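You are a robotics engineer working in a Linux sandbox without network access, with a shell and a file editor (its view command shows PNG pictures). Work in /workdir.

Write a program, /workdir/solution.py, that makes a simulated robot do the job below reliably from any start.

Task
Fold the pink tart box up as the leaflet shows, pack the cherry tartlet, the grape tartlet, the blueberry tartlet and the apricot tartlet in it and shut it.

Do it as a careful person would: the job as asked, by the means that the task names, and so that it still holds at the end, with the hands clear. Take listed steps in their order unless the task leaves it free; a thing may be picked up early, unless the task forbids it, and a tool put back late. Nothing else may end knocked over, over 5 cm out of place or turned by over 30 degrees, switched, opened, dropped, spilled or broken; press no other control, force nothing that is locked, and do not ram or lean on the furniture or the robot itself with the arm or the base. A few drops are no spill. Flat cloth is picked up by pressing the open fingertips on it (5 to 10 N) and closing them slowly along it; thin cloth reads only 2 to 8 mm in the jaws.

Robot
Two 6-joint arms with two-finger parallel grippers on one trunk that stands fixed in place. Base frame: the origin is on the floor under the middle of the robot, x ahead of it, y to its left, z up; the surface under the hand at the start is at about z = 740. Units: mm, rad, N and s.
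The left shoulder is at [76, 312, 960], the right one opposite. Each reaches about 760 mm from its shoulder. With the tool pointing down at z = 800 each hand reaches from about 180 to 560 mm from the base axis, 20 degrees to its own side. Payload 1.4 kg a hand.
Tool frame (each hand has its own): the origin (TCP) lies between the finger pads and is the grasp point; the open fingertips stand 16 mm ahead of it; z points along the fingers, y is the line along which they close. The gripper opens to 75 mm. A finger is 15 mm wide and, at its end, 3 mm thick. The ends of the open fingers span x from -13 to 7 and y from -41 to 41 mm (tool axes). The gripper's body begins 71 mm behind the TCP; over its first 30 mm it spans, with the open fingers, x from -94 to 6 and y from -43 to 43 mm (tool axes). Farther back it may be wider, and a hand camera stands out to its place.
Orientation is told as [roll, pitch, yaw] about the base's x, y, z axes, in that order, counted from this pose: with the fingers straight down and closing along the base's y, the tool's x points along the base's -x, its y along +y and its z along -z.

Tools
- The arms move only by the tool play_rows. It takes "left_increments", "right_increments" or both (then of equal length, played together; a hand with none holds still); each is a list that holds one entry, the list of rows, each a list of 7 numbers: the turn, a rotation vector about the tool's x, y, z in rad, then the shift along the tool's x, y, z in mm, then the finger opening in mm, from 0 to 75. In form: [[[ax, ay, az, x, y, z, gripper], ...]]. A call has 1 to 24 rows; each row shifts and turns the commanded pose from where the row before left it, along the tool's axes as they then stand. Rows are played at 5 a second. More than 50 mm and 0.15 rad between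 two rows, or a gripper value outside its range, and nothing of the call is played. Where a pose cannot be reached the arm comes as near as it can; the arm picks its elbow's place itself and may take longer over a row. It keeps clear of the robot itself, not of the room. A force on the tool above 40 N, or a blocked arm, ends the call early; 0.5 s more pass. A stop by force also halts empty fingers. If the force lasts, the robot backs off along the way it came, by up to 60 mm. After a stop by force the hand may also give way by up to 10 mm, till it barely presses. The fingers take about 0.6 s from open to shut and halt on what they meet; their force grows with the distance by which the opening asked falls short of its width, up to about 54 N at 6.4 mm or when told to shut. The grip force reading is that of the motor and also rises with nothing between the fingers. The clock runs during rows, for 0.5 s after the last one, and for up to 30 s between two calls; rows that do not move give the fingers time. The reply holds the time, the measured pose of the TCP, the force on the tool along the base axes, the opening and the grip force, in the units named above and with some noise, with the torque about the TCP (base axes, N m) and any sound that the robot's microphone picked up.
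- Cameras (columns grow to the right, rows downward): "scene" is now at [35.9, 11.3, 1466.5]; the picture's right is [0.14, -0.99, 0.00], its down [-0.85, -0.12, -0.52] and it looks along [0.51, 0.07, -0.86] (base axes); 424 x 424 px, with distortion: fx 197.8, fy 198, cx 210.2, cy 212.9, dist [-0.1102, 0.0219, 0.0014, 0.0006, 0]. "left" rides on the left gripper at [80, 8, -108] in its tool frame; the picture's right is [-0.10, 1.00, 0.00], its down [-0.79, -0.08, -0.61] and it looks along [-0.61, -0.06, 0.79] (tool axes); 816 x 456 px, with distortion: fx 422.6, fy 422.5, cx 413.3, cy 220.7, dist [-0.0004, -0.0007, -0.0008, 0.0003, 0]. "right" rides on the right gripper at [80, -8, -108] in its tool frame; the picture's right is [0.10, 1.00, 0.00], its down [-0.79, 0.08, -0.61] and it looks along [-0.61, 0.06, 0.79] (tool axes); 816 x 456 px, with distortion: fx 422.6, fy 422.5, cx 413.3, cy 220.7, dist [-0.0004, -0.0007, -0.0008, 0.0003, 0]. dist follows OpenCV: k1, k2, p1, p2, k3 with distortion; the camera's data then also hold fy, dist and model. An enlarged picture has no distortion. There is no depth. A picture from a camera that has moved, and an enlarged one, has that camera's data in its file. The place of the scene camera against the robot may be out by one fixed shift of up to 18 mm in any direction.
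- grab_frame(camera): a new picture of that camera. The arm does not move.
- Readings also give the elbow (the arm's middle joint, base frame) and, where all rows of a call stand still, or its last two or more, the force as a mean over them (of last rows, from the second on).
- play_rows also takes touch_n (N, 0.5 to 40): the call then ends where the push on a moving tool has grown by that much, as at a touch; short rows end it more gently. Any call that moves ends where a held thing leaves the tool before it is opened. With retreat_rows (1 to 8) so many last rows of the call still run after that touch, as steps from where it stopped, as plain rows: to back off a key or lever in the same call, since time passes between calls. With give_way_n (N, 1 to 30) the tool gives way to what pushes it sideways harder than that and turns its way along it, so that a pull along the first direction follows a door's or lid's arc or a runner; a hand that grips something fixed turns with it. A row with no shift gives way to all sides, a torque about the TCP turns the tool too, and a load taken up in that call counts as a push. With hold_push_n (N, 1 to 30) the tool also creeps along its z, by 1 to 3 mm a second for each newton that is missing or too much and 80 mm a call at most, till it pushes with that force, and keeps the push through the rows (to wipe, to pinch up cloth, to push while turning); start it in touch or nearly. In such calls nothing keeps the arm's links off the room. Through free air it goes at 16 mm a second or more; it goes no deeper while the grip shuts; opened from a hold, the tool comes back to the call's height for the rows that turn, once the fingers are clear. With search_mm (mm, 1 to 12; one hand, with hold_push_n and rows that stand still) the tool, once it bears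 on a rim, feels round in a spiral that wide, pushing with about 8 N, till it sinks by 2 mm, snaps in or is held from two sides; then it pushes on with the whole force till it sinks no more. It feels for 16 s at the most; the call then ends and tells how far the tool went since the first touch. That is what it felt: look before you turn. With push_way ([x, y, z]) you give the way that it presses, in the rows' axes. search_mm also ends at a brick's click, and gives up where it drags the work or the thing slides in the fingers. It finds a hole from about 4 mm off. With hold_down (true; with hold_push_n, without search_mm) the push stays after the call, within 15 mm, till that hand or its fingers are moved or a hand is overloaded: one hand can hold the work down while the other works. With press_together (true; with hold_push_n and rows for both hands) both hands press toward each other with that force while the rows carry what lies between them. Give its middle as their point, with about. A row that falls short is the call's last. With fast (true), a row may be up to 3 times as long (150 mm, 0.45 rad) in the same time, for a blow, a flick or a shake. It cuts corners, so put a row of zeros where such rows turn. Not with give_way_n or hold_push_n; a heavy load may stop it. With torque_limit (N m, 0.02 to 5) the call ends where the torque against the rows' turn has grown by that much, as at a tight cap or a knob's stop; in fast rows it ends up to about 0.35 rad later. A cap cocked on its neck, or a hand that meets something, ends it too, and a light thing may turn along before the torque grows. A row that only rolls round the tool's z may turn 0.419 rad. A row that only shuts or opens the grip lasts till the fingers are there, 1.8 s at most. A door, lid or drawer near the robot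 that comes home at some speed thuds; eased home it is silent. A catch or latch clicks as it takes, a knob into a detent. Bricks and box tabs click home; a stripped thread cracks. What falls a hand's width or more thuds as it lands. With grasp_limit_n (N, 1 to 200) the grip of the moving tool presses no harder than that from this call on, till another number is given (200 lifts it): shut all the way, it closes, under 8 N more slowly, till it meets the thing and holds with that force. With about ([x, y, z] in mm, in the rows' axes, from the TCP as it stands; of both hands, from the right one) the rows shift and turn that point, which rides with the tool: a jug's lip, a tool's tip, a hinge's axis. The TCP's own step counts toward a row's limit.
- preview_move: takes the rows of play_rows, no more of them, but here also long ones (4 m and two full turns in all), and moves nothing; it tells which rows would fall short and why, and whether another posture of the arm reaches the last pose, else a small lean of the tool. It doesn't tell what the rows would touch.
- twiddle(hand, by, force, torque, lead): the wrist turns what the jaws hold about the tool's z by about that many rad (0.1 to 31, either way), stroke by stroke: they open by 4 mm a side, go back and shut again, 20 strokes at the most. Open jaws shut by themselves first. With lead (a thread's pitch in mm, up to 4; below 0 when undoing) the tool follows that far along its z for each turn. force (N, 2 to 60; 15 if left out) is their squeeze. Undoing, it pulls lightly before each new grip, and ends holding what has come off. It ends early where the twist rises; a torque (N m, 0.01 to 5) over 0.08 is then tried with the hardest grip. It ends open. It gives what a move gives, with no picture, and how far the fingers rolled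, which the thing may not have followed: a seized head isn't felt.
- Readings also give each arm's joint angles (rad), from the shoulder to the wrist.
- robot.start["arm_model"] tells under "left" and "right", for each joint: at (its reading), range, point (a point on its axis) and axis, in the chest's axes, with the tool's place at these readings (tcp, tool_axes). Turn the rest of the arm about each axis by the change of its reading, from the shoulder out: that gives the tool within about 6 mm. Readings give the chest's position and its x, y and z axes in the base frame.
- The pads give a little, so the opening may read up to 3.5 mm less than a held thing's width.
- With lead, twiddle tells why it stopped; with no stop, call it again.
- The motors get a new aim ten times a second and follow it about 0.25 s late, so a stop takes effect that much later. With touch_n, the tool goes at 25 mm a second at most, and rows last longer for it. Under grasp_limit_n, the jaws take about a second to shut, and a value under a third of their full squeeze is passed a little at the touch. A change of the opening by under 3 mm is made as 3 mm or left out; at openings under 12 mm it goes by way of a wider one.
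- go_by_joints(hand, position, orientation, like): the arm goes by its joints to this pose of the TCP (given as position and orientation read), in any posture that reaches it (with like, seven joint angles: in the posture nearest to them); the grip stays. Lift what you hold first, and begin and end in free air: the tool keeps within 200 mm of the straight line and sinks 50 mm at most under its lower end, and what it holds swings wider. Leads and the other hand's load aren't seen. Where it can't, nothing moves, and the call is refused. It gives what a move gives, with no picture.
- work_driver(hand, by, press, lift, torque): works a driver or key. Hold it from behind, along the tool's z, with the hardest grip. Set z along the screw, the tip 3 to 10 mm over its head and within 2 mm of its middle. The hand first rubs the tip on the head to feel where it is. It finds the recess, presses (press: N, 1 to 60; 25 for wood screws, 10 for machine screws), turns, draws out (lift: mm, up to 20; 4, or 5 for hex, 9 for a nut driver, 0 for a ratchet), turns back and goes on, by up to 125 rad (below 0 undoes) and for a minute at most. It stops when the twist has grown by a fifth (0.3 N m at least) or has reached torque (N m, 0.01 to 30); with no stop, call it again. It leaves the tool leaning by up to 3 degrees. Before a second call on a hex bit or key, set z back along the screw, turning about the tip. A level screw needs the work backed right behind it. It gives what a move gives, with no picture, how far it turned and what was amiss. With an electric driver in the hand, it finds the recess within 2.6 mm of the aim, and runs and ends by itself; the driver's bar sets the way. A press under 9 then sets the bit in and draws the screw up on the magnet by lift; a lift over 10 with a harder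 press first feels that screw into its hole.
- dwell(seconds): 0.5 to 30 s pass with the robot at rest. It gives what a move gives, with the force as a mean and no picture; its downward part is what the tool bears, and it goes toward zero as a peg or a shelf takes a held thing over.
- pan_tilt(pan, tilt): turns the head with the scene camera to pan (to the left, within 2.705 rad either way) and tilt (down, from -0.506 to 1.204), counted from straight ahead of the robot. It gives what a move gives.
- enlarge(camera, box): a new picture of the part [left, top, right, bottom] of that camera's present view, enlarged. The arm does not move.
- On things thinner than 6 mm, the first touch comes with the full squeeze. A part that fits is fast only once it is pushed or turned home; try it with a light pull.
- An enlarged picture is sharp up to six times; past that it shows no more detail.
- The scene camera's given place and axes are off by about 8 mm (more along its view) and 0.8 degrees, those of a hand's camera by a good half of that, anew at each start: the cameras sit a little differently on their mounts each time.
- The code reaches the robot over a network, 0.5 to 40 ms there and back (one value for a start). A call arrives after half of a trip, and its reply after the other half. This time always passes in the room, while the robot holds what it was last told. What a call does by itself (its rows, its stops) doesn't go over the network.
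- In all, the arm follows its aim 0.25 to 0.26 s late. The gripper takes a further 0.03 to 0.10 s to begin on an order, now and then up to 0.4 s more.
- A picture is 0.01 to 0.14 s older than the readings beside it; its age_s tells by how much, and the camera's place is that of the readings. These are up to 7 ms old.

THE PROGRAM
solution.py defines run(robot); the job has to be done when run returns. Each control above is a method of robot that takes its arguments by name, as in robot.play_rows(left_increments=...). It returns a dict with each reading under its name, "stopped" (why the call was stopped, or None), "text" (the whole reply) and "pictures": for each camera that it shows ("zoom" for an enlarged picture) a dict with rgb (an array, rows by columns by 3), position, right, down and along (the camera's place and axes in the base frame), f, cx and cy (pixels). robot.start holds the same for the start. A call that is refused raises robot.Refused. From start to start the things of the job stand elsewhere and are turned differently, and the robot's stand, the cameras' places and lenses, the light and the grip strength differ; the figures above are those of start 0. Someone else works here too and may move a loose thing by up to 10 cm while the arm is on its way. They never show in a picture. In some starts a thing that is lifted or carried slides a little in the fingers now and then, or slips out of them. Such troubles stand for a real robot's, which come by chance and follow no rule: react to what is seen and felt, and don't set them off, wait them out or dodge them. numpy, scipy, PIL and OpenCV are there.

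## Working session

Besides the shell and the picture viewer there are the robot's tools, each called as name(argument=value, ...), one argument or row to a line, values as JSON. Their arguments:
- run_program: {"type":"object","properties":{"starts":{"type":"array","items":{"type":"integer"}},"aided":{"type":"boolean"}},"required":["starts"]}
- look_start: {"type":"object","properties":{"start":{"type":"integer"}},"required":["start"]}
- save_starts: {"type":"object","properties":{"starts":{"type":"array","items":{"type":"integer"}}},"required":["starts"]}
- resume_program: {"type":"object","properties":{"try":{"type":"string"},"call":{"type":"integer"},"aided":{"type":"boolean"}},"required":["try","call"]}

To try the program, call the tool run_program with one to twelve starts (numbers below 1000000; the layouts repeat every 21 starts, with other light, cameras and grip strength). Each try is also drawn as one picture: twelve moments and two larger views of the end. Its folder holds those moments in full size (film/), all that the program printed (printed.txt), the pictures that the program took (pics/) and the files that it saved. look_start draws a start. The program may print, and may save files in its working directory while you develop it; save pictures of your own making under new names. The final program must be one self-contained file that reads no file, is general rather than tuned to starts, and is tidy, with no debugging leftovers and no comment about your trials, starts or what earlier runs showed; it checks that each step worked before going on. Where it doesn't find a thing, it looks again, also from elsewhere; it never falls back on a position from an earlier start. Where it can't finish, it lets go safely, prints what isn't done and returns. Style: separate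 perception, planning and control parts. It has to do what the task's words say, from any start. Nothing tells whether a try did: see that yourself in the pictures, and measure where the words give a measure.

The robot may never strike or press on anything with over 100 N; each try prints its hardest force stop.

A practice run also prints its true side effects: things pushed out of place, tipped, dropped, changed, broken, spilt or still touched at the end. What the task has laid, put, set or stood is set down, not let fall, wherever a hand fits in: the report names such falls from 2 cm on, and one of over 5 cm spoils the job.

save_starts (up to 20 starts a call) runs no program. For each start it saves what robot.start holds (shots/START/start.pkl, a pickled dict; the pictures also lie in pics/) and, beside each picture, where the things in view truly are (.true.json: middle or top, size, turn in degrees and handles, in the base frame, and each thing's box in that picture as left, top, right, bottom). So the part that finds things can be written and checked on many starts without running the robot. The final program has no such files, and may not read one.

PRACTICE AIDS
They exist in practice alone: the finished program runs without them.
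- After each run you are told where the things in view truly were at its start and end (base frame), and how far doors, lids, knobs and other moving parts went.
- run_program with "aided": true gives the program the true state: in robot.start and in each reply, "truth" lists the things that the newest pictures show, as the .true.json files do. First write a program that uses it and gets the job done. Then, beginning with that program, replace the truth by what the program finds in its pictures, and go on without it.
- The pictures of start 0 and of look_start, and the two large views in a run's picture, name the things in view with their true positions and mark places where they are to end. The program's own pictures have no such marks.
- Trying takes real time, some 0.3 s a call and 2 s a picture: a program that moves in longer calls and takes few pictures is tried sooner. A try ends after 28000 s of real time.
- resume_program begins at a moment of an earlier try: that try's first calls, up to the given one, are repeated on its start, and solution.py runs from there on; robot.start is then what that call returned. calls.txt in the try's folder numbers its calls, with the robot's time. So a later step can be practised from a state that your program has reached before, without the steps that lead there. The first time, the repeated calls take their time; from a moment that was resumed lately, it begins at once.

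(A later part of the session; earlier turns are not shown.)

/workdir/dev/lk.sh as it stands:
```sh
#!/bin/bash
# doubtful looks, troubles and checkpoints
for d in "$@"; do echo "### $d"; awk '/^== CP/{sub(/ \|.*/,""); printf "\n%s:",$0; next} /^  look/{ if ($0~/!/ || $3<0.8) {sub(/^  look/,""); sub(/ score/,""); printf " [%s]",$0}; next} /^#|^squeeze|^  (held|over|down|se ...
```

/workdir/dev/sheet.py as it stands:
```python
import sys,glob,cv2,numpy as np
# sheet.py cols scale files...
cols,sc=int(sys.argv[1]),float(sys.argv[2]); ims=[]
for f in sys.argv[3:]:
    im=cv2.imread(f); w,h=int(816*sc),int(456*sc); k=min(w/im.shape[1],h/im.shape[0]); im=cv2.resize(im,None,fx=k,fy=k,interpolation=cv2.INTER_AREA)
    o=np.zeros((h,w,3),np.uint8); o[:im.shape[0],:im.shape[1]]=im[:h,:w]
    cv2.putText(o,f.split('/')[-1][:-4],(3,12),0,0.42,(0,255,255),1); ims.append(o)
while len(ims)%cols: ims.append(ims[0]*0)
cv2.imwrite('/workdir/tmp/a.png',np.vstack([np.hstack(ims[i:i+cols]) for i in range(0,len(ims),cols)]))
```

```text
truly, at the start (base frame, mm): pink tart box middle [460.0, -141.0, 742.0], turned 180.0 degrees; cherry tartlet middle [408.0, 332.0, 762.0], turned -96.0 degrees; pink tart box inside top [460.0, -143.0, 743.0], turned 180.0 degrees; grape tartlet middle [399.0, 247.0, 762.0], turned -73.0 degrees; blueberry tartlet middle [507.0, 321.0, 762.0], turned -50.0 degrees; apricot tartlet middle [498.0, 236.0, 762.0], turned -27.0 degrees; pink tart box right front ear middle [354.0, -29.0, 741.0], turned to 0.0 degrees (shut 90.0, open 0.0); pink tart box right side middle [354.0, -141.0, 742.0], turned to -0.0 degrees (shut 90.0, open 0.0); pastry board middle [453.0, 284.0, 746.0], turned -96.0 degrees; pink tart box front wall middle [460.0, -30.0, 741.0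], turned to 0.0 degrees (shut 90.0, open 0.0); pink tart box wall top middle [460.0, -2.0, 741.0], turned to -0.0 degrees (shut 90.0, open 0.0); pink tart box right back ear middle [354.0, -252.0, 742.0], turned to -0.0 degrees (shut 90.0, open 0.0); pink tart box inner wall middle [460.0, 25.0, 741.0], turned to -0.0 degrees (shut 90.0, open 0.0); pink tart box back wall middle [460.0, -253.0, 742.0], turned to -0.0 degrees (shut 90.0, open 0.0); pink tart box left front ear middle [566.0, -29.0, 741.0], turned to 0.0 degrees (shut 90.0, open 0.0); pink tart box left side middle [566.0, -141.0, 742.0], turned to -0.0 degrees (shut 90.0, open 0.0)
truly, at the end (base frame, mm): pink tart box middle [371.0, -131.0, 741.0], turned -176.0 degrees; pink tart box inside top [371.0, -133.0, 743.0], turned -176.0 degrees; pink tart box right back ear middle [323.0, -218.0, 766.0], turned to 89.5 degrees (shut 90.0, open 0.0); pink tart box back wall middle [377.0, -218.0, 766.0], turned to 87.6 degrees (shut 90.0, open 0.0); pastry board middle [453.0, 284.0, 746.0], turned -96.0 degrees; pink tart box right lid wing middle [294.0, -140.0, 768.0], turned to 88.7 degrees (shut 90.0, open 0.0); pink tart box right side middle [290.0, -136.0, 766.0], turned to 90.2 degrees (shut 90.0, open 0.0); pink tart box lid middle [372.0, -138.0, 787.0], turned to 94.7 degrees (shut 90.0, open 0.0); pink tart box left lid wing middle [448.0, -131.0, 768.0], turned to 91.5 degrees (shut 90.0, open 0.0); pink tart box left side middle [453.0, -126.0, 766.0], turned to 89.6 degrees (shut 90.0, open 0.0); pink tart box wall top middle [366.0, -47.0, 791.0], turned to 90.1 degrees (shut 90.0, open 0.0); pink tart box lid flap middle [366.0, -56.0, 764.0], turned to 85.0 degrees (shut 90.0,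 open 0.0); pink tart box inner wall middle [366.0, -51.0, 766.0], turned to 89.1 degrees (shut 90.0, open 0.0); pink tart box front wall middle [366.0, -44.0, 766.0], turned to 89.4 degrees (shut 90.0, open 0.0)
truly, parts that move: pink tart box right front ear turns from 90 (shut) to 0 (open) degrees: 0 at the start, -77.5 to 151.9 on the way, 89.6 at the end; pink tart box right side turns from 90 (shut) to 0 (open) degrees: -0 at the start, -0 to 160.7 on the way, 90.2 at the end; pink tart box front wall turns from 90 (shut) to 0 (open) degrees: 0 at the start, 0 to 91 on the way, 89.4 at the end; pink tart box wall top turns from 90 (shut) to 0 (open) degrees: -0 at the start, -0.2 to 98.3 on the way, 90.1 at the end; pink tart box right back ear turns from 90 (shut) to 0 (open) degrees: -0 at the start, -77 to 147.7 on the way, 89.5 at the end; pink tart box inner wall turns from 90 (shut) to 0 (open) degrees: -0 at the start, -0 to 110.9 on the way, 89.1 at the end; pink tart box back wall turns from 90 (shut) to 0 (open) degrees: -0 at the start, -0.9 to 90.5 on the way, 87.6 at the end; pink tart box left front ear turns from 90 (shut) to 0 (open) degrees: 0 at the start, -19.2 to 154.3 on the way, 89.6 at the end

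start 187: the program ran to its end; ended at 1132 s after 708 calls; force stops 0; side effects: none; picture: runs/092_start187/film.png
truly, at the start (base frame, mm): pink tart box middle [460.0, -191.0, 742.0], turned 180.0 degrees; cherry tartlet middle [291.0, 106.0, 762.0], turned -17.0 degrees; pink tart box inside top [460.0, -193.0, 743.0], turned 180.0 degrees; grape tartlet middle [374.0, 82.0, 762.0], turned 6.0 degrees; blueberry tartlet middle [320.0, 202.0, 762.0], turned 29.0 degrees; apricot tartlet middle [403.0, 177.0, 762.0], turned 52.0 degrees; pastry board middle [347.0, 142.0, 746.0], turned -17.0 degrees; pink tart box right front ear middle [354.0, -79.0, 741.0], turned to 0.0 degrees (shut 90.0, open 0.0); pink tart box right side middle [354.0, -191.0, 742.0], turned to -0.0 degrees (shut 90.0, open 0.0); pink tart box front wall middle [460.0, -80.0, 741.0], turned to 0.0 degrees (shut 90.0, open 0.0); pink tart box wall top middle [460.0, -52.0, 741.0], turned to -0.0 degrees (shut 90.0, open 0.0); pink tart box right back ear middle [354.0, -302.0, 742.0], turned to -0.0 degrees (shut 90.0, open 0.0); pink tart box inner wall middle [460.0, -25.0, 741.0], turned to -0.0 degrees (shut 90.0, open 0.0); pink tart box back wall middle [460.0, -303.0, 742.0], turned to -0.0 degrees (shut 90.0, open 0.0); pink tart box left front ear middle [566.0, -79.0, 741.0], turned to 0.0 degrees (shut 90.0, open 0.0); pink tart box left side middle [566.0, -192.0, 742.0], turned to -0.0 degrees (shut 90.0, open 0.0)
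truly, at the end (base frame, mm): pink tart box middle [366.0, -135.0, 741.0], turned 178.0 degrees; pink tart box inside top [366.0, -137.0, 743.0], turned 178.0 degrees; pink tart box right back ear middle [309.0, -217.0, 766.0], turned to 89.5 degrees (shut 90.0, open 0.0); pink tart box back wall middle [363.0, -223.0, 766.0], turned to 87.6 degrees (shut 90.0, open 0.0); pink tart box right lid wing middle [290.0, -137.0, 768.0], turned to 94.8 degrees (shut 90.0, open 0.0); pink tart box right side middle [284.0, -133.0, 766.0], turned to 90.2 degrees (shut 90.0, open 0.0); pink tart box lid middle [365.0, -142.0, 787.0], turned to 94.7 degrees (shut 90.0, open 0.0); pastry board middle [347.0, 142.0, 746.0], turned -17.0 degrees; pink tart box left lid wing middle [442.0, -142.0, 768.0], turned to 90.7 degrees (shut 90.0, open 0.0); pink tart box left side middle [447.0, -138.0, 766.0], turned to 89.6 degrees (shut 90.0, open 0.0); pink tart box right front ear middle [316.0, -50.0, 766.0], turned to 89.6 degrees (shut 90.0, open 0.0); pink tart box wall top middle [368.0, -52.0, 791.0], turned to 90.0 degrees (shut 90.0, open 0.0); pink tart box lid flap middle [368.0, -60.0, 764.0], turned to 84.9 degrees (shut 90.0, open 0.0); pink tart box inner wall middle [368.0, -55.0, 766.0], turned to 89.2 degrees (shut 90.0, open 0.0)
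truly, parts that move: pink tart box right front ear turns from 90 (shut) to 0 (open) degrees: 0 at the start, -78.9 to 155.8 on the way, 89.6 at the end; pink tart box right side turns from 90 (shut) to 0 (open) degrees: -0 at the start, -0 to 161.5 on the way, 90.2 at the end; pink tart box front wall turns from 90 (shut) to 0 (open) degrees: 0 at the start, -0.2 to 91.3 on the way, 89.4 at the end; pink tart box wall top turns from 90 (shut) to 0 (open) degrees: -0 at the start, -0.2 to 98.7 on the way, 90 at the end; pink tart box right back ear turns from 90 (shut) to 0 (open) degrees: -0 at the start, -78.9 to 155.4 on the way, 89.5 at the end; pink tart box inner wall turns from 90 (shut) to 0 (open) degrees: -0 at the start, -0 to 111.4 on the way, 89.2 at the end; pink tart box back wall turns from 90 (shut) to 0 (open) degrees: -0 at the start, -1.1 to 90.5 on the way, 87.6 at the end; pink tart box left front ear turns from 90 (shut) to 0 (open) degrees: 0 at the start, -26.8 to 163.3 on the way, 89.6 at the end

start 188: the program ran to its end; ended at 1096 s after 691 calls; force stops 0; side effects: none; picture: runs/092_start188/film.png
truly, at the start (base frame, mm): pink tart box middle [460.0, -254.0, 742.0], turned -180.0 degrees; cherry tartlet middle [418.0, 32.0, 762.0], turned 80.0 degrees; pink tart box inside top [460.0, -256.0, 743.0], turned -180.0 degrees; grape tartlet middle [432.0, 117.0, 762.0], turned 103.0 degrees; blueberry tartlet middle [319.0, 49.0, 762.0], turned 126.0 degrees; apricot tartlet middle [334.0, 134.0, 762.0], turned 149.0 degrees; pink tart box right front ear middle [354.0, -142.0, 741.0], turned to 0.0 degrees (shut 90.0, open 0.0); pink tart box right side middle [354.0, -254.0, 742.0], turned to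 -0.0 degrees (shut 90.0, open 0.0); pink tart box front wall middle [460.0, -143.0, 741.0], turned to 0.0 degrees (shut 90.0, open 0.0); pink tart box wall top middle [460.0, -115.0, 741.0], turned to -0.0 degrees (shut 90.0, open 0.0); pink tart box inner wall middle [460.0, -87.0, 741.0], turned to -0.0 degrees (shut 90.0, open 0.0); pink tart box right back ear middle [354.0, -365.0, 742.0], turned to -0.0 degrees (shut 90.0, open 0.0); pastry board middle [376.0, 83.0, 746.0], turned 80.0 degrees; pink tart box back wall middle [460.0, -365.0, 742.0], turned to -0.0 degrees (shut 90.0, open 0.0); pink tart box left front ear middle [566.0, -141.0, 741.0], turned to 0.0 degrees (shut 90.0, open 0.0); pink tart box left side middle [566.0, -254.0, 742.0], turned to -0.0 degrees (shut 90.0, open 0.0)
truly, at the end (base frame, mm): pink tart box middle [375.0, -132.0, 741.0], turned -178.0 degrees; pink tart box inside top [375.0, -134.0, 743.0], turned -178.0 degrees; pink tart box right back ear middle [323.0, -217.0, 766.0], turned to 89.4 degrees (shut 90.0, open 0.0); pink tart box back wall middle [378.0, -220.0, 766.0], turned to 87.6 degrees (shut 90.0, open 0.0); pink tart box right lid wing middle [299.0, -139.0, 768.0], turned to 92.6 degrees (shut 90.0, open 0.0); pink tart box right side middle [294.0, -135.0, 766.0], turned to 90.0 degrees (shut 90.0, open 0.0); pink tart box lid middle [375.0, -139.0, 787.0], turned to 94.7 degrees (shut 90.0, open 0.0); pink tart box left lid wing middle [452.0, -135.0, 768.0], turned to 90.2 degrees (shut 90.0, open 0.0); pastry board middle [375.0, 86.0, 746.0], turned 81.0 degrees; pink tart box left side middle [457.0, -130.0, 766.0], turned to 89.6 degrees (shut 90.0, open 0.0); pink tart box right front ear middle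 [321.0, -50.0, 766.0], turned to 89.6 degrees (shut 90.0, open 0.0); pink tart box wall top middle [373.0, -49.0, 790.0], turned to 91.0 degrees (shut 90.0, open 0.0); pink tart box lid flap middle [373.0, -57.0, 764.0], turned to 85.0 degrees (shut 90.0, open 0.0); pink tart box inner wall middle [373.0, -53.0, 766.0], turned to 88.1 degrees (shut 90.0, open 0.0)
truly, parts that move: pink tart box right front ear turns from 90 (shut) to 0 (open) degrees: 0 at the start, -78.9 to 153.8 on the way, 89.6 at the end; pink tart box right side turns from 90 (shut) to 0 (open) degrees: -0 at the start, -0 to 161.3 on the way, 90 at the end; pink tart box front wall turns from 90 (shut) to 0 (open) degrees: 0 at the start, -0.5 to 91 on the way, 89.4 at the end; pink tart box wall top turns from 90 (shut) to 0 (open) degrees: -0 at the start, -0.2 to 98.4 on the way, 91 at the end; pink tart box inner wall turns from 90 (shut) to 0 (open) degrees: -0 at the start, -0 to 110.8 on the way, 88.1 at the end; pink tart box right back ear turns from 90 (shut) to 0 (open) degrees: -0 at the start, -78.9 to 152.9 on the way, 89.4 at the end; pink tart box back wall turns from 90 (shut) to 0 (open) degrees: -0 at the start, -0.8 to 90.5 on the way, 87.6 at the end; pink tart box left front ear turns from 90 (shut) to 0 (open) degrees: 0 at the start, -21.4 to 153.8 on the way, 89.6 at the end
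```

```bash
cd /workdir && ls runs | tail -15 && W=400 dev/lk.sh runs/092_start185
```

```text
090_start173
090_start20
091_start158
092_start158
092_start160
092_start161
092_start181
092_start182
092_start183
092_start184
092_start185
092_start186
092_start187
092_start188
092_start20
### runs/092_start185

     mount right True [ 4.7  1.2 -0.8]
     mount left True [ 2.8 -1.2  2.9]
== CP 33 t=52 lay the blank ready: [#131 r 1.00 60 err(5,8,-0) NFE=-0/-44! NBE=0/-44!]
== CP 157 t=274 raise the side walls: [#188 l 0.91 154 err(2,6,0) NBE=-43/-6!]
== CP 208 t=353 turn in the front ears:
== CP 245 t=408 raise the front wall: [#282 h 0.99 271 err(5,8,1) front=90/90 rim=90/81! inner=90/98! FBE=-4/-4 NBE=-19/-18] [#284 r 1.00 52 err(5,8,1) rim=90/81! inner=90/98!]
== CP 294 t=480 lock the front wall:
== CP 334 t=537 turn in the back ears:
== CP 439 t=742 fold the flap and wings:
== CP 471 t=794 raise the back wall:
== CP 585 t=965 pack the tartlets: [#625 l 0.86 115c err(4,8,0) flap=103/62!] [#647 l 0.65 67c err(4,7,0) lid=67/75! flap=103/94!] [#670 l 0.84 97c err(3,7,1) flap=103/87! NW=99/95] [#677 l 0.82 62c err(5,8,0) lid=77/80 flap=105/89! NW=99/95]
   FAILED it did not work in four tries ['exp:2575', 'carry_out:1653']
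   END 705 1154.2 (420,-114,1)y3 NS=90 NBE=89 FBE=89 back=86 lid=80 NW=95 
```

```bash
cd /workdir && awk '/^== CP.*pack/{p=1} p' runs/092_start185/out.txt | cut -c1-300 | tail -150
```

```text
== CP 585 t=965 pack the tartlets | (379,-133,1)y-1 NS=90 FS=89 NBE=86 FBE=86 back=34 flap=61 NW=95 FW=91 
  look#587 l 1.00 218 err(4,7,1) 
#588 clamp_box l[-68 41 35][-94 41 35] e[1 1 1] F[-2 3 3] g26/0 | 
#590 clamp_box l[-76 38 37] e[5 -2 2] F[-0 1 8] g2/28 | (382,-133,1)y0 
#592 lower_lid r[-0 -257 106] e[-0 0 2] F[2 -4 -1] g0/38 | 
#593 lower_lid r[-1 -237 131] e[-1 2 2] F[1 -2 -0] g0/38 | 
#594 lower_lid r[-1 -214 150] e[-1 2 -0] F[3 -3 -0] g0/38 | NBE=87 lid=1 
#595 lower_lid r[1 -192 165] e[1 -1 -3] F[4 -4 -1] g0/38 | lid=2 
#596 lower_lid r[3 -166 181] e[3 -1 -0] F[3 -4 0] g0/38 | NBE=88 lid=3 
#597 lower_lid r[1 -137 190] e[1 1 0] F[3 -3 1] g0/38 | lid=4 
#598 lower_lid r[1 -117 192] e[1 2 1] F[3 -3 2] g0/38 | 
#599 lower_lid r[-3 -100 189] e[-3 1 -1] F[4 -3 0] g0/38 | NBE=89 lid=6 
#600 lower_lid r[-0 -83 186] e[-0 -0 -2] F[4 -3 -0] g0/37 | 
#601 lower_lid r[-0 -68 182] e[-0 -2 -1] F[4 -3 0] g0/38 | lid=9 
#602 lower_lid r[-0 -51 177] e[-0 -2 -1] F[4 -2 0] g0/38 | (383,-133,1)y0 lid=16 
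#603 lower_lid r[-1 -39 169] e[-1 -0 -2] F[1 -2 2] g0/37 | lid=22 
#604 lower_lid r[0 -30 164] e[0 -1 -0] F[4 -2 0] g0/38 | lid=27 
#605 lower_lid r[0 -19 157] e[0 2 1] F[0 -1 3] g0/37 | lid=33 
#606 unclamp_box l[-77 37 38] e[-0 -1 1] F[-2 2 2] g2/28 | 
#608 unclamp_box l[4 165 118][4 177 101] e[4 1 -1] F[-5 0 1] g20/0 | back=90 
#609 lower_lid r[0 -12 146] e[0 2 -1] F[-1 -2 2] g0/38 | lid=39 
#610 lower_lid r[0 -6 139] e[0 1 1] F[-0 -1 3] g0/38 | lid=43 
#611 lower_lid r[1 -2 129] e[1 0 -0] F[0 -1 3] g0/38 | lid=48 
#612 lower_lid r[1 2 119] e[1 -0 -1] F[1 -1 3] g0/38 | (383,-132,1)y0 lid=53 
#613 lower_lid r[0 6 110] e[0 0 0] F[1 -1 3] g0/38 | lid=58 
#614 lower_lid r[0 8 100] e[0 1 -1] F[0 -1 4] g0/38 | lid=64 
#615 lower_lid r[0 9 92] e[0 1 0] F[0 -0 2] g0/38 | lid=68 
  look#616 l 0.85 76c err(5,8,0) 
#617 tuck_flap r[-1 2 94] e[-1 -1 -1] F[-4 -1 1] g0/38 | lid=66 
#618 tuck_flap l[-30 136 64][30 136 64] e[-0 -1 -5] F[5 -2 -1] g60/0 | 
  look#619 l 0.93 100 err(4,8,0) 
#620 follow_both l[-27 104 70][33 104 70] e[3 -3 1] F[-5 4 1] g60/0 r[1 1 94] e[1 -3 -1] F[2 -1 1] g0/38 | 
#621 follow_both l[-31 111 65][30 111 64] e[-0 5 -4] F[4 -3 -2] g60/0 r[1 2 94] e[1 -1 -0] F[5 -0 -1] g0/38 | 
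#622 follow_both l[26 108 65][-34 108 66] e[-4 1 -4] F[1 0 -3] g60/0 r[1 4 92] e[1 1 -2] F[-5 -0 1] g0/38 | lid=67 
#623 follow_both l[-25 107 71][35 107 71] e[5 0 2] F[-0 -1 -3] g60/0 r[0 4 95] e[0 1 0] F[4 0 1] g0/38 | lid=66 
#624 follow_both l[-27 103 71][33 104 71] e[3 1 3] F[2 1 2] g60/0 r[0 3 94] e[0 -1 -1] F[-1 0 -1] g0/38 | (382,-132,1)y0 flap=62 
  look#625 l 0.86 115c err(4,8,0) flap=103/62!
#626 guide_flap l[-33 86 52][27 88 51] e[-3 9 -9] F[-5 6 -2] g60/0 r[-1 5 82] e[-1 -1 -5] F[-1 -4 8] g0/37 | (381,-133,1)y1 lid=74 flap=91 
slope 0.288 False
#627 tuck_flap r[-0 1 90] e[-0 -2 -5] F[-2 -0 -2] g0/38 | (381,-137,1)y0 flap=98 
#628 tuck_flap l[-30 140 68][31 141 67] e[0 2 -3] F[4 -3 -1] g60/0 | flap=64 
  look#629 l 0.92 98 err(5,8,0) lid=70/74 flap=60/64 score
#630 tuck_flap r[-0 3 92] e[-0 -0 -3] F[4 2 -0] g0/38 | 
#631 tuck_flap r[-0 1 94] e[-0 -2 -0] F[3 1 -1] g0/38 | lid=71 
#632 tuck_flap l[30 136 71][-31 137 70] e[-0 0 2] F[-4 2 2] g60/0 | 
  look#633 l 0.96 108 err(4,7,0) lid=68/71 flap=61/64 score
#634 follow_both l[-30 105 70][30 105 70] e[0 -1 2] F[-4 3 1] g60/0 r[0 3 95] e[0 -1 1] F[1 -1 -3] g0/38 | 
#635 follow_both l[-28 100 68][33 100 68] e[3 -2 2] F[-5 4 0] g60/0 r[0 3 94] e[0 -0 -1] F[2 -0 1] g0/38 | 
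#636 follow_both l[31 98 58][-29 99 58] e[1 2 -2] F[-2 3 1] g60/0 r[-1 3 94] e[-1 -1 -0] F[-4 1 1] g0/38 | flap=70 
#637 follow_both l[-30 93 53][30 94 52] e[0 4 -6] F[-3 5 -0] g60/0 r[-3 4 93] e[-3 1 -2] F[-5 -3 3] g0/38 | flap=78 
#638 follow_both l[-30 89 57][30 90 57] e[0 0 -1] F[-1 3 -2] g60/1 r[0 1 97] e[0 -2 2] F[2 -1 2] g0/38 | (382,-138,1)y0 flap=80 
#639 follow_both l[26 85 57][-35 85 58] e[-4 3 -0] F[-2 6 -1] g60/1 r[2 2 94] e[2 -2 -0] F[-3 -2 6] g0/38 | flap=88 
#640 follow_both l[-29 78 64][31 77 65] e[1 -4 7] F[-5 6 -2] g60/0 r[3 3 94] e[3 -0 -1] F[-2 -2 5] g0/38 | (383,-138,1)y0 flap=100 
#641 follow_both l[-28 77 64][32 77 65] e[2 -5 7] F[-0 1 1] g60/0 r[3 3 94] e[3 -1 -0] F[1 -2 -0] g0/38 | (383,-138,1)y-1 
#642 follow_both l[-27 77 62][33 77 64] e[3 -5 5] F[-2 1 1] g60/0 r[1 4 94] e[1 0 -0] F[2 -2 -3] g0/38 | lid=72 
#643 follow_both l[-27 70 61][33 70 62] e[3 -4 3] F[-5 6 0] g60/0 r[-1 3 95] e[-1 -0 0] F[-0 -0 0] g0/38 | (384,-140,1)y-1 flap=107 
#644 follow_both l[-27 71 60][33 71 61] e[3 -3 2] F[-0 1 2] g60/0 r[-2 3 94] e[-2 0 -0] F[5 -0 -0] g0/38 | (383,-140,1)y-1 flap=106 
#645 follow_both l[-30 77 55][30 78 55] e[-0 3 -3] F[1 0 2] g60/0 r[-5 2 90] e[-4 -1 -4] F[-4 -1 1] g0/38 | (381,-144,1)y0 lid=75 flap=94 
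#646 follow_both l[29 76 56][-31 76 56] e[-1 2 -2] F[-4 4 -0] g60/0 r[-4 3 92] e[-4 -0 -2] F[-0 -1 -2] g0/37 | 
  look#647 l 0.65 67c err(4,7,0) lid=67/75! flap=103/94!
#648 guide_flap l[27 84 54][-33 83 55] e[-3 8 -7] F[-5 6 0] g60/0 r[-3 11 87] e[-3 5 0] F[-1 -1 11] g0/37 | (380,-146,1)y0 lid=76 flap=92 
slope 0.342 False
#649 tuck_flap r[-2 9 92] e[-2 5 -3] F[0 -0 -3] g0/38 | (380,-149,1)y0 
#650 tuck_flap l[-26 138 67][35 138 67] e[5 3 -4] F[5 -1 -2] g60/0 | lid=74 flap=64 
  look#651 l 0.81 89c err(5,9,1) lid=71/74 flap=61/64 score
#652 tuck_flap r[-1 7 93] e[-1 4 -1] F[0 1 -2] g0/38 | 
#653 tuck_flap r[-0 2 94] e[-0 -1 -1] F[0 1 -3] g0/37 | lid=73 
#654 tuck_flap l[-29 134 69][31 133 69] e[1 -2 1] F[-2 1 1] g60/0 | 
  look#655 l 0.97 103c err(3,8,0) lid=69/72 flap=61/64 score
#656 follow_both l[-26 103 71][34 104 71] e[4 -2 3] F[-4 3 0] g60/0 r[2 2 94] e[2 -2 -0] F[4 2 -0] g0/38 | lid=72 
#657 follow_both l[-29 106 68][31 106 67] e[1 -0 -1] F[4 -2 -1] g60/0 r[1 2 94] e[1 -1 -0] F[-4 -1 0] g0/38 | 
#658 follow_both l[-29 103 69][31 103 69] e[1 1 2] F[-3 3 1] g60/0 r[-1 3 94] e[-1 -0 -0] F[1 -0 -0] g0/38 | 
#659 follow_both l[29 99 61][-31 98 61] e[-1 1 -1] F[-5 4 1] g60/0 r[-5 3 91] e[-5 -0 -3] F[6 -0 0] g0/38 | (379,-149,1)y0 lid=73 flap=67 
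#660 follow_both l[30 98 62][-30 98 62] e[-0 1 0] F[-6 3 2] g60/0 r[-6 2 92] e[-6 -1 -3] F[-5 -2 2] g0/38 | flap=68 
#661 follow_both l[30 96 62][-30 97 61] e[-0 -1 -0] F[-4 4 1] g60/0 r[-3 1 93] e[-3 -2 -2] F[1 -1 -1] g0/38 | (380,-150,1)y0 
#662 follow_both l[-25 96 64][35 96 65] e[5 -1 3] F[-4 4 0] g60/0 r[3 0 95] e[3 -3 1] F[-0 0 -1] g0/38 | (382,-150,1)y-1 lid=72 
#663 follow_both l[-27 94 58][34 95 58] e[4 3 -0] F[0 3 0] g60/0 r[2 4 93] e[2 0 -1] F[-4 -3 2] g0/38 | (381,-150,1)y0 flap=74 
#664 follow_both l[28 91 55][-33 91 56] e[-3 -1 -2] F[0 2 2] g60/0 r[-3 5 96] e[-3 1 1] F[3 -1 -2] g0/38 | (378,-151,1)y0 flap=77 
#665 follow_both l[26 92 55][-35 93 56] e[-4 0 -2] F[-4 4 -1] g60/0 r[-4 6 96] e[-4 2 1] F[3 0 3] g0/38 | (377,-151,1)y0 lid=73 flap=75 
#666 follow_both l[29 94 56][-31 94 56] e[-1 2 -2] F[-0 2 -3] g60/0 r[-1 2 91] e[-1 -1 -4] F[-4 -0 1] g0/38 | (378,-153,1)y0 lid=74 flap=70 
#667 follow_both l[-29 86 61][32 86 62] e[1 0 4] F[-5 5 -1] g60/0 r[1 0 96] e[1 -3 2] F[1 -2 1] g0/38 | (380,-155,1)y0 lid=72 flap=77 
#668 follow_both l[-29 87 57][31 88 57] e[1 2 -1] F[-3 4 -1] g60/0 r[1 2 91] e[1 -1 -3] F[-1 -1 7] g0/37 | lid=74 
#669 follow_both l[-31 80 60][30 81 60] e[-0 1 2] F[-4 7 0] g60/1 r[-0 2 96] e[-0 -2 2] F[2 -1 0] g0/38 | lid=72 flap=87 
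  look#670 l 0.84 97c err(3,7,1) flap=103/87! NW=99/95
#671 guide_flap l[28 83 54][-32 83 55] e[-2 3 -7] F[-5 7 -1] g60/0 r[-1 9 86] e[-1 3 -1] F[-1 -2 9] g0/38 | (380,-156,1)y0 lid=76 flap=94 
#672 guide_flap l[29 87 54][-31 87 54] e[-1 5 -7] F[1 2 -1] g60/0 r[-3 11 78] e[-3 2 -3] F[-0 -5 12] g0/38 | (379,-155,1)y0 rim=93 inner=86 lid=79 flap=90 
#673 guide_flap l[-29 87 56][31 87 55] e[1 2 -6] F[2 1 -2] g60/0 r[-3 11 77] e[-3 -0 2] F[-2 -7 20] g0/38 | 
#674 guide_flap l[-28 87 58][32 86 57] e[2 -1 -4] F[5 -0 -1] g60/0 r[-3 11 76] e[-3 -1 7] F[-4 -7 25] g0/38 | lid=78 flap=92 
slope 0.225 True
#675 tuck_flap r[-2 10 79] e[-2 -0 3] F[-3 0 2] g0/38 | lid=80 flap=89 
#676 tuck_flap l[-27 150 66][33 150 66] e[3 3 -5] F[4 -3 -2] g60/0 | 
  look#677 l 0.82 62c err(5,8,0) lid=77/80 flap=105/89! NW=99/95 score
#678 press_lid r[-4 12 77] e[-4 -0 11] F[-4 -7 19] g0/38 | lid=76 flap=94 
#680 press_lid r[4 -79 158] e[4 -2 0] F[1 1 -3] g0/38 | (391,-144,1)y0 FBE=89 back=86 lid=80 flap=89 
  look#684 h 0.85 205c err(5,7,1) inner=90/86 back=87/86 lid=80/80 NW=99/95 score
#686 press_lid r[-2 10 77] e[-2 -3 11] F[-4 -6 17] g0/38 | back=90 lid=76 flap=94 
#688 press_lid r[3 -82 157] e[3 -5 -1] F[-1 -0 -1] g0/38 | (401,-134,1)y1 back=86 lid=80 flap=89 
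  look#691 h 0.84 212c err(5,7,1) inner=90/86 back=87/86 lid=80/80 NW=99/95 score
#693 press_lid r[-1 10 76] e[-1 -3 11] F[-3 -6 16] g0/38 | back=90 lid=76 flap=94 
#695 press_lid r[3 -80 159] e[3 -3 1] F[0 1 -2] g0/38 | (410,-124,1)y1 back=86 lid=80 flap=89 
  look#698 h 0.83 236c err(5,7,1) inner=90/86 back=87/86 lid=80/80 NW=99/95 score
#700 press_lid r[1 10 76] e[1 -2 11] F[-4 -5 16] g0/38 | (412,-122,1)y2 back=90 lid=76 flap=94 
#702 press_lid r[4 -81 159] e[4 -4 1] F[-0 -0 -3] g0/38 | (420,-114,1)y3 back=86 lid=80 flap=89 
  look#705 h 0.84 238c err(5,7,0) inner=90/86 back=87/86 lid=80/80 NW=99/95 score
FAILED it did not work in four tries ['exp:2575', 'carry_out:1653']
END 705 1154.2 (420,-114,1)y3 NS=90 NBE=89 FBE=89 back=86 lid=80 NW=95 
```

```bash
cd /workdir && sed -n 735,1000p src/e_job.py; sed -n 235,310p src/c_planning.py
```

```text
            except Failed as trouble:
                print(f"Packing the {kind} tartlet: {trouble}.")
                self.loose.pop(kind, None)

    # ---- shutting ----

    def clamp_box(self):
        """Take the near side wall between the left hand's jaws and press the box onto the table by it."""
        motion = self.motion

        def tool():
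            return astride(self.tracker.box(), "near side", np.pi / 2, 40, 33, 0.9, 1)

        motion.travel("left", self.shifted(tool(), vec(0, 25, 45)), 26)
        self.look("left")
        motion.move("left", Step(tool(), speed=60))
        motion.settle("left", tool(), 2)
        motion.squeeze("left", 0, 25, 6)
        motion.move("left", Step(tool(), push=-7 * EZ, rows=3))

    def unclamp_box(self):
        motion, tool = self.motion, self.motion.tool("left")
        motion.move("left", Step(tool, rows=3))
        motion.squeeze("left", 20)
        motion.move("left", Step(self.shifted(tool, vec(0, 25, 28))), Step(self.shifted(tool, vec(0, 110, 40))),
                    Step(self.placed((0, 170, 110), leaning(0.95))))

    def lower_lid(self):
        motion = self.motion
        self.clamp_box()
        steps = plan_lower(self.tracker.box(), self.tracker.angles())
        motion.travel("right", self.shifted(steps[0].tool, vec(0, -35, 0)), 0, 190)
        if len(motion.follow("right", steps[:14], 10)) < 14:
            raise Failed("the back wall does not go home")
        self.unclamp_box()
        if len(motion.follow("right", steps[14:], 10)) < len(steps[14:]):
            raise Failed("the lid does not come down")
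        self.tracker.expect("back", 1.53, 0.04)
        self.tracker.expect("lid", 1.22, 0.04)
        self.tracker.disturb(6, 0.04, (0, 3, 0))
        self.eyes.look("left")

    def lid_rise(self, lever):
        """How steeply the lid slopes up under the right hand's fingers."""
        level = on_lid(self.tracker.box(), self.tracker.angles(), 0, lever).tool
        return np.arcsin(np.clip((apply(self.motion.tool("right"), TIP) - apply(level, TIP))[2] / lever, -1, 1))

    def guide_flap(self, lowering, lever):
        """Take the lid down while the left fingers guide its flap.

        Returns whether it came down without thrusting them aside.
        """
        motion = self.motion
        for pair in lowering:
            motion.play({hand: motion.track_of(hand, [step]) for hand, step in zip(HANDS, pair)}, trimmed=["left"])
            if (apply(motion.tool("left"), TIP) - apply(motion.aim("left"), TIP)) @ self.tracker.box()[:3, 1] > 5.5:
                return False
            if self.lid_rise(lever) < 0.225:
                break
        return self.lid_rise(lever) < 0.235

    def look_at_flap(self, lever, scans=()):
        self.tracker.expect("lid", np.pi / 2 - self.lid_rise(lever), 0.04)
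        self.eyes.look("left", scans)

    def tuck_flap(self):
        motion, rise, lever, scans = self.motion, 0.43, 100, ()

        def plan():
            return plan_tuck(self.tracker.box(), self.tracker.angles(), rise, lever, deeper)

        for deeper in (0, 3, -2, 6):
            motion.follow("right", [on_lid(self.tracker.box(), self.tracker.angles(), rise, lever)], 6, 2.5)
            motion.move("left", Step(self.shifted(plan()[0][0][0].tool, vec(0, 30, 0)), 60))
            self.look_at_flap(lever, scans)
            motion.follow_both(plan()[0], 8, 3.5)
            self.tracker.disturb(3, 0.02)
            self.tracker.expect("flap", 1.8, 0.15)
            self.look_at_flap(lever)
            down, scans = self.guide_flap(plan()[1], lever), LID_SCAN
            slope, force = (self.lid_rise(lever), 3) if down else (rise, 1)
            motion.move("right", on_lid(self.tracker.box(), self.tracker.angles(), slope, lever, force))
            motion.move("left", Step(self.shifted(motion.aim("left"), vec(0, 60, 10)), rows=4))
            self.tracker.disturb(4, 0.03)
            self.look_at_flap(lever, scans)
            if self.angle("back", "lid") > (2.85 if self.angle("flap") > 1.4 else 3.07):
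                return
        raise Failed("the lid's flap does not go in")

    def press_lid(self):
        motion = self.motion
        steps = [on_lid(self.tracker.box(), self.tracker.angles(), rise, 100, 4) for rise in (0.12, 0.05, -0.02, -0.06)]
        motion.follow("right", steps, 8, 2.5)
        motion.call("dwell", seconds=5)
        motion.move("right", Step(self.shifted(steps[-1].tool, 3 * EZ), rows=3),
                    Step(self.shifted(steps[-1].tool, vec(0, -90, 110))))
        motion.call("dwell", seconds=5)
        self.tracker.expect("lid", np.pi / 2, 0.04)
        self.tracker.expect("flap", np.pi / 2, 0.04)

    def shut(self):
        if self.angle("back", "lid") < 2.9:
            self.tracker.expect("flap", min(self.angle("flap"), 1.1), 0.08)
            if self.angle("back", "lid") < 1.2:
                self.move_box(PACKING_PLACE, 28)
                self.park("right")
            self.lower_lid()
            self.tuck_flap()
        else:
            self.motion.travel("right", on_lid(self.tracker.box(), self.tracker.angles(), 0.4, 100).tool, 0, 130)
        self.press_lid()


def run(robot):
    job = Job(robot)
    tasks = job.tasks()
    for number, task in enumerate(tasks):
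        try:
            job.carry_out(*task)
        except Failed as trouble:
            print(f"Could not {task[0]}: {trouble}.")
            print("Not done: " + "; ".join(words for words, *_ in tasks[number:]) + ".")
            return
    print("The box is folded, packed and shut.")
    return [Step(steps[0].tool @ pose(position=-25 * EZ), steps[0].opening), *steps]


def plan_carry(box, angles, back, lid):
    """Steps of a hand that holds the far wing by its corner, which turns in the jaws, and swings the lid up."""
    steps = []
    for share in np.linspace(0, 1, 15):
        state = {**angles, "back": angles["back"] + share * (back - angles["back"]),
                 "lid": angles["lid"] + share * (lid - angles["lid"])}
        wing = fold(box, state)["far wing"]
        lean = np.interp(state["back"] + state["lid"], (0.3, 1.6), (0, 0.45))
        rotation = box[:3, :3] @ leaning(lean, 0, np.pi / 2)
        steps.append(Step(pose(rotation, apply(wing, (77 + 28, -255, CARD / 2)) - rotation @ (TIP - 9 * EZ)), speed=70))
    return steps


def plan_lower(box, angles):
    """Steps in which the shut fingers push the lid near its end: first the back wall goes home, then the lid sinks.

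    They slide towards its crease all the while, so that their friction presses the box onto the table.
    """
    stages = np.array([(0, 0, 150, 0.6), (1.25, 0.1, 146, 0.7), (1.58, 0.3, 132, 0.7), (1.58, 0.75, 118, 0.6),
                       (1.56, 1.2, 104, 0.5)])
    stages[:, :2] = np.maximum(stages[:, :2], (angles["back"], angles["lid"]))
    steps = []
    for back, lid, lever, lean in subdivided(stages, 5):
        poses = fold(box, {**angles, "back": back, "lid": lid})
        steps.append(Step(touching(poses, "lid", (0, -135.5 - lever), box[:3, :3] @ leaning(-lean, 0.3), hand_points()),
                          0, poses["lid"][:3, 2], 70))
    return steps


def on_lid(box, angles, rise, lever, force=1.5):
    """The step that has the right hand's shut fingers on the lid, which slopes up at an angle."""
    poses = fold(box, {**angles, "back": np.pi / 2, "lid": np.pi / 2 - rise})
    return Step(touching(poses, "lid", (0, -135.5 - lever), box[:3, :3] @ leaning(-0.45, 0.3), finger_points(0)),
                0, force * poses["lid"][:3, 2], 50)


def plan_tuck(box, angles, rise, lever, deeper):
    """Two lists of pairs of steps, for the left and the right hand.

    First the backs of the left fingers bend the flap in; then they guide it while the right ones take the lid down.
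    The flap drags them down with it, so they keep well above the front wall, on which they would jam.
    """
    rotation, heel = box[:3, :3] @ leaning(0.72, 0, -np.pi / 2), vec(-19.3, 0, 0)

    def left(y, z, force):
        return Step(pose(rotation, apply(box, (0, y, z)) - rotation @ heel), 60, -force * box[:3, 1], 50, point=heel)

    def edge(flap):
        return apply(fold(np.eye(4), {"back": np.pi / 2, "lid": np.pi / 2 - rise, "flap": flap})["flap"], (0, -340, 0))

    rest = min(angles["flap"], 1.5)
    bending = [(left(edge(flap)[1], max(edge(max(flap, rest))[2] - 1, 84), 4 * max(flap - rest, 0)),
                on_lid(box, angles, rise, lever, 1.5 + (flap > rest)))
               for flap in np.linspace(rest - 0.15, np.pi / 2 + rise - 0.17 + deeper / 41, 6)]
    stages = (71.5, 0.35, 6), (73.5, 0.28, 9), (75.5, 0.21, 10), (78.5, 0.16, 11), (82, 0.13, 11)
    guiding = [(left(y - deeper, 87, 3), on_lid(box, angles, lower, lever, force)) for y, lower, force in stages]
    return bending, guiding


PLACES = dict(zip(TARTLETS, ((29, 29), (-35, 28), (-30, -35), (35, -37))))
PAD = vec(-3, 0, 2)
RELEASED, CARRIED, GENTLE = 58.0, 65.0, 2.0
HAND_CAMERA = [(x, y, z) for x in (60, 102) for y in (-15, 8, 31) for z in (-95, -125)]
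HAND_HULL = (HAND_CAMERA + [(102, y, -145) for y in (-15, 31)]
             + [(x, y, z) for x in (-94, 0) for y in (-82, 82) for z in (-95, -110)])
TRUNK_FRONT = 158.0


def at_tartlet(rim, lean, heading, above=0.0):
    """The pose with a tartlet's rim between the pads, or that far above; the hand leans back from a heading."""
    rotation = turn(EZ * heading) @ turn(-EY * lean) @ POINTING_DOWN
    return pose(rotation, rim + EZ * above - rotation @ PAD)
```

```bash
cd /workdir && ls runs/092_start185 | head -30; ls runs/092_start185 | grep -E "^o06|^o07"; ls runs/092_start185/film; ls runs/092_start185/pics | tail
```

```text
calls.txt
cp157.pkl
cp208.pkl
cp245.pkl
cp294.pkl
cp33.pkl
cp334.pkl
cp439.pkl
cp471.pkl
cp585.pkl
film
film.png
log.pkl
look0005.pkl
look0006.pkl
look0008.pkl
look0010.pkl
look0012.pkl
look0015.pkl
look0022.pkl
look0023.pkl
look0025.pkl
look0027.pkl
look0029.pkl
look0031.pkl
look0033.pkl
look0037.pkl
look0044.pkl
look0051.pkl
look0058.pkl
o0616_left.jpg
o0619_left.jpg
o0625_left.jpg
o0629_left.jpg
o0633_left.jpg
o0647_left.jpg
o0651_left.jpg
o0655_left.jpg
o0670_left.jpg
o0677_left.jpg
o0684_head.jpg
o0691_head.jpg
o0698_head.jpg
o0705_head.jpg
00_0s.png
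01_31s.png
02_81s.png
03_123s.png
04_175s.png
05_280s.png
06_387s.png
07_594s.png
08_698s.png
09_821s.png
10_1021s.png
11_1154s.png
733_left.json
733_left.png
741_zoom.json
741_zoom.png
748_zoom.json
748_zoom.png
755_zoom.json
755_zoom.png
763_zoom.json
763_zoom.png
```

```bash
cd /workdir && R=runs/092_start185; python3 dev/sheet.py 2 1 $R/o0625_left.jpg $R/o0647_left.jpg $R/o0670_left.jpg $R/o0677_left.jpg $R/o0684_head.jpg $R/o0705_head.jpg
```

```text
(no output)
```

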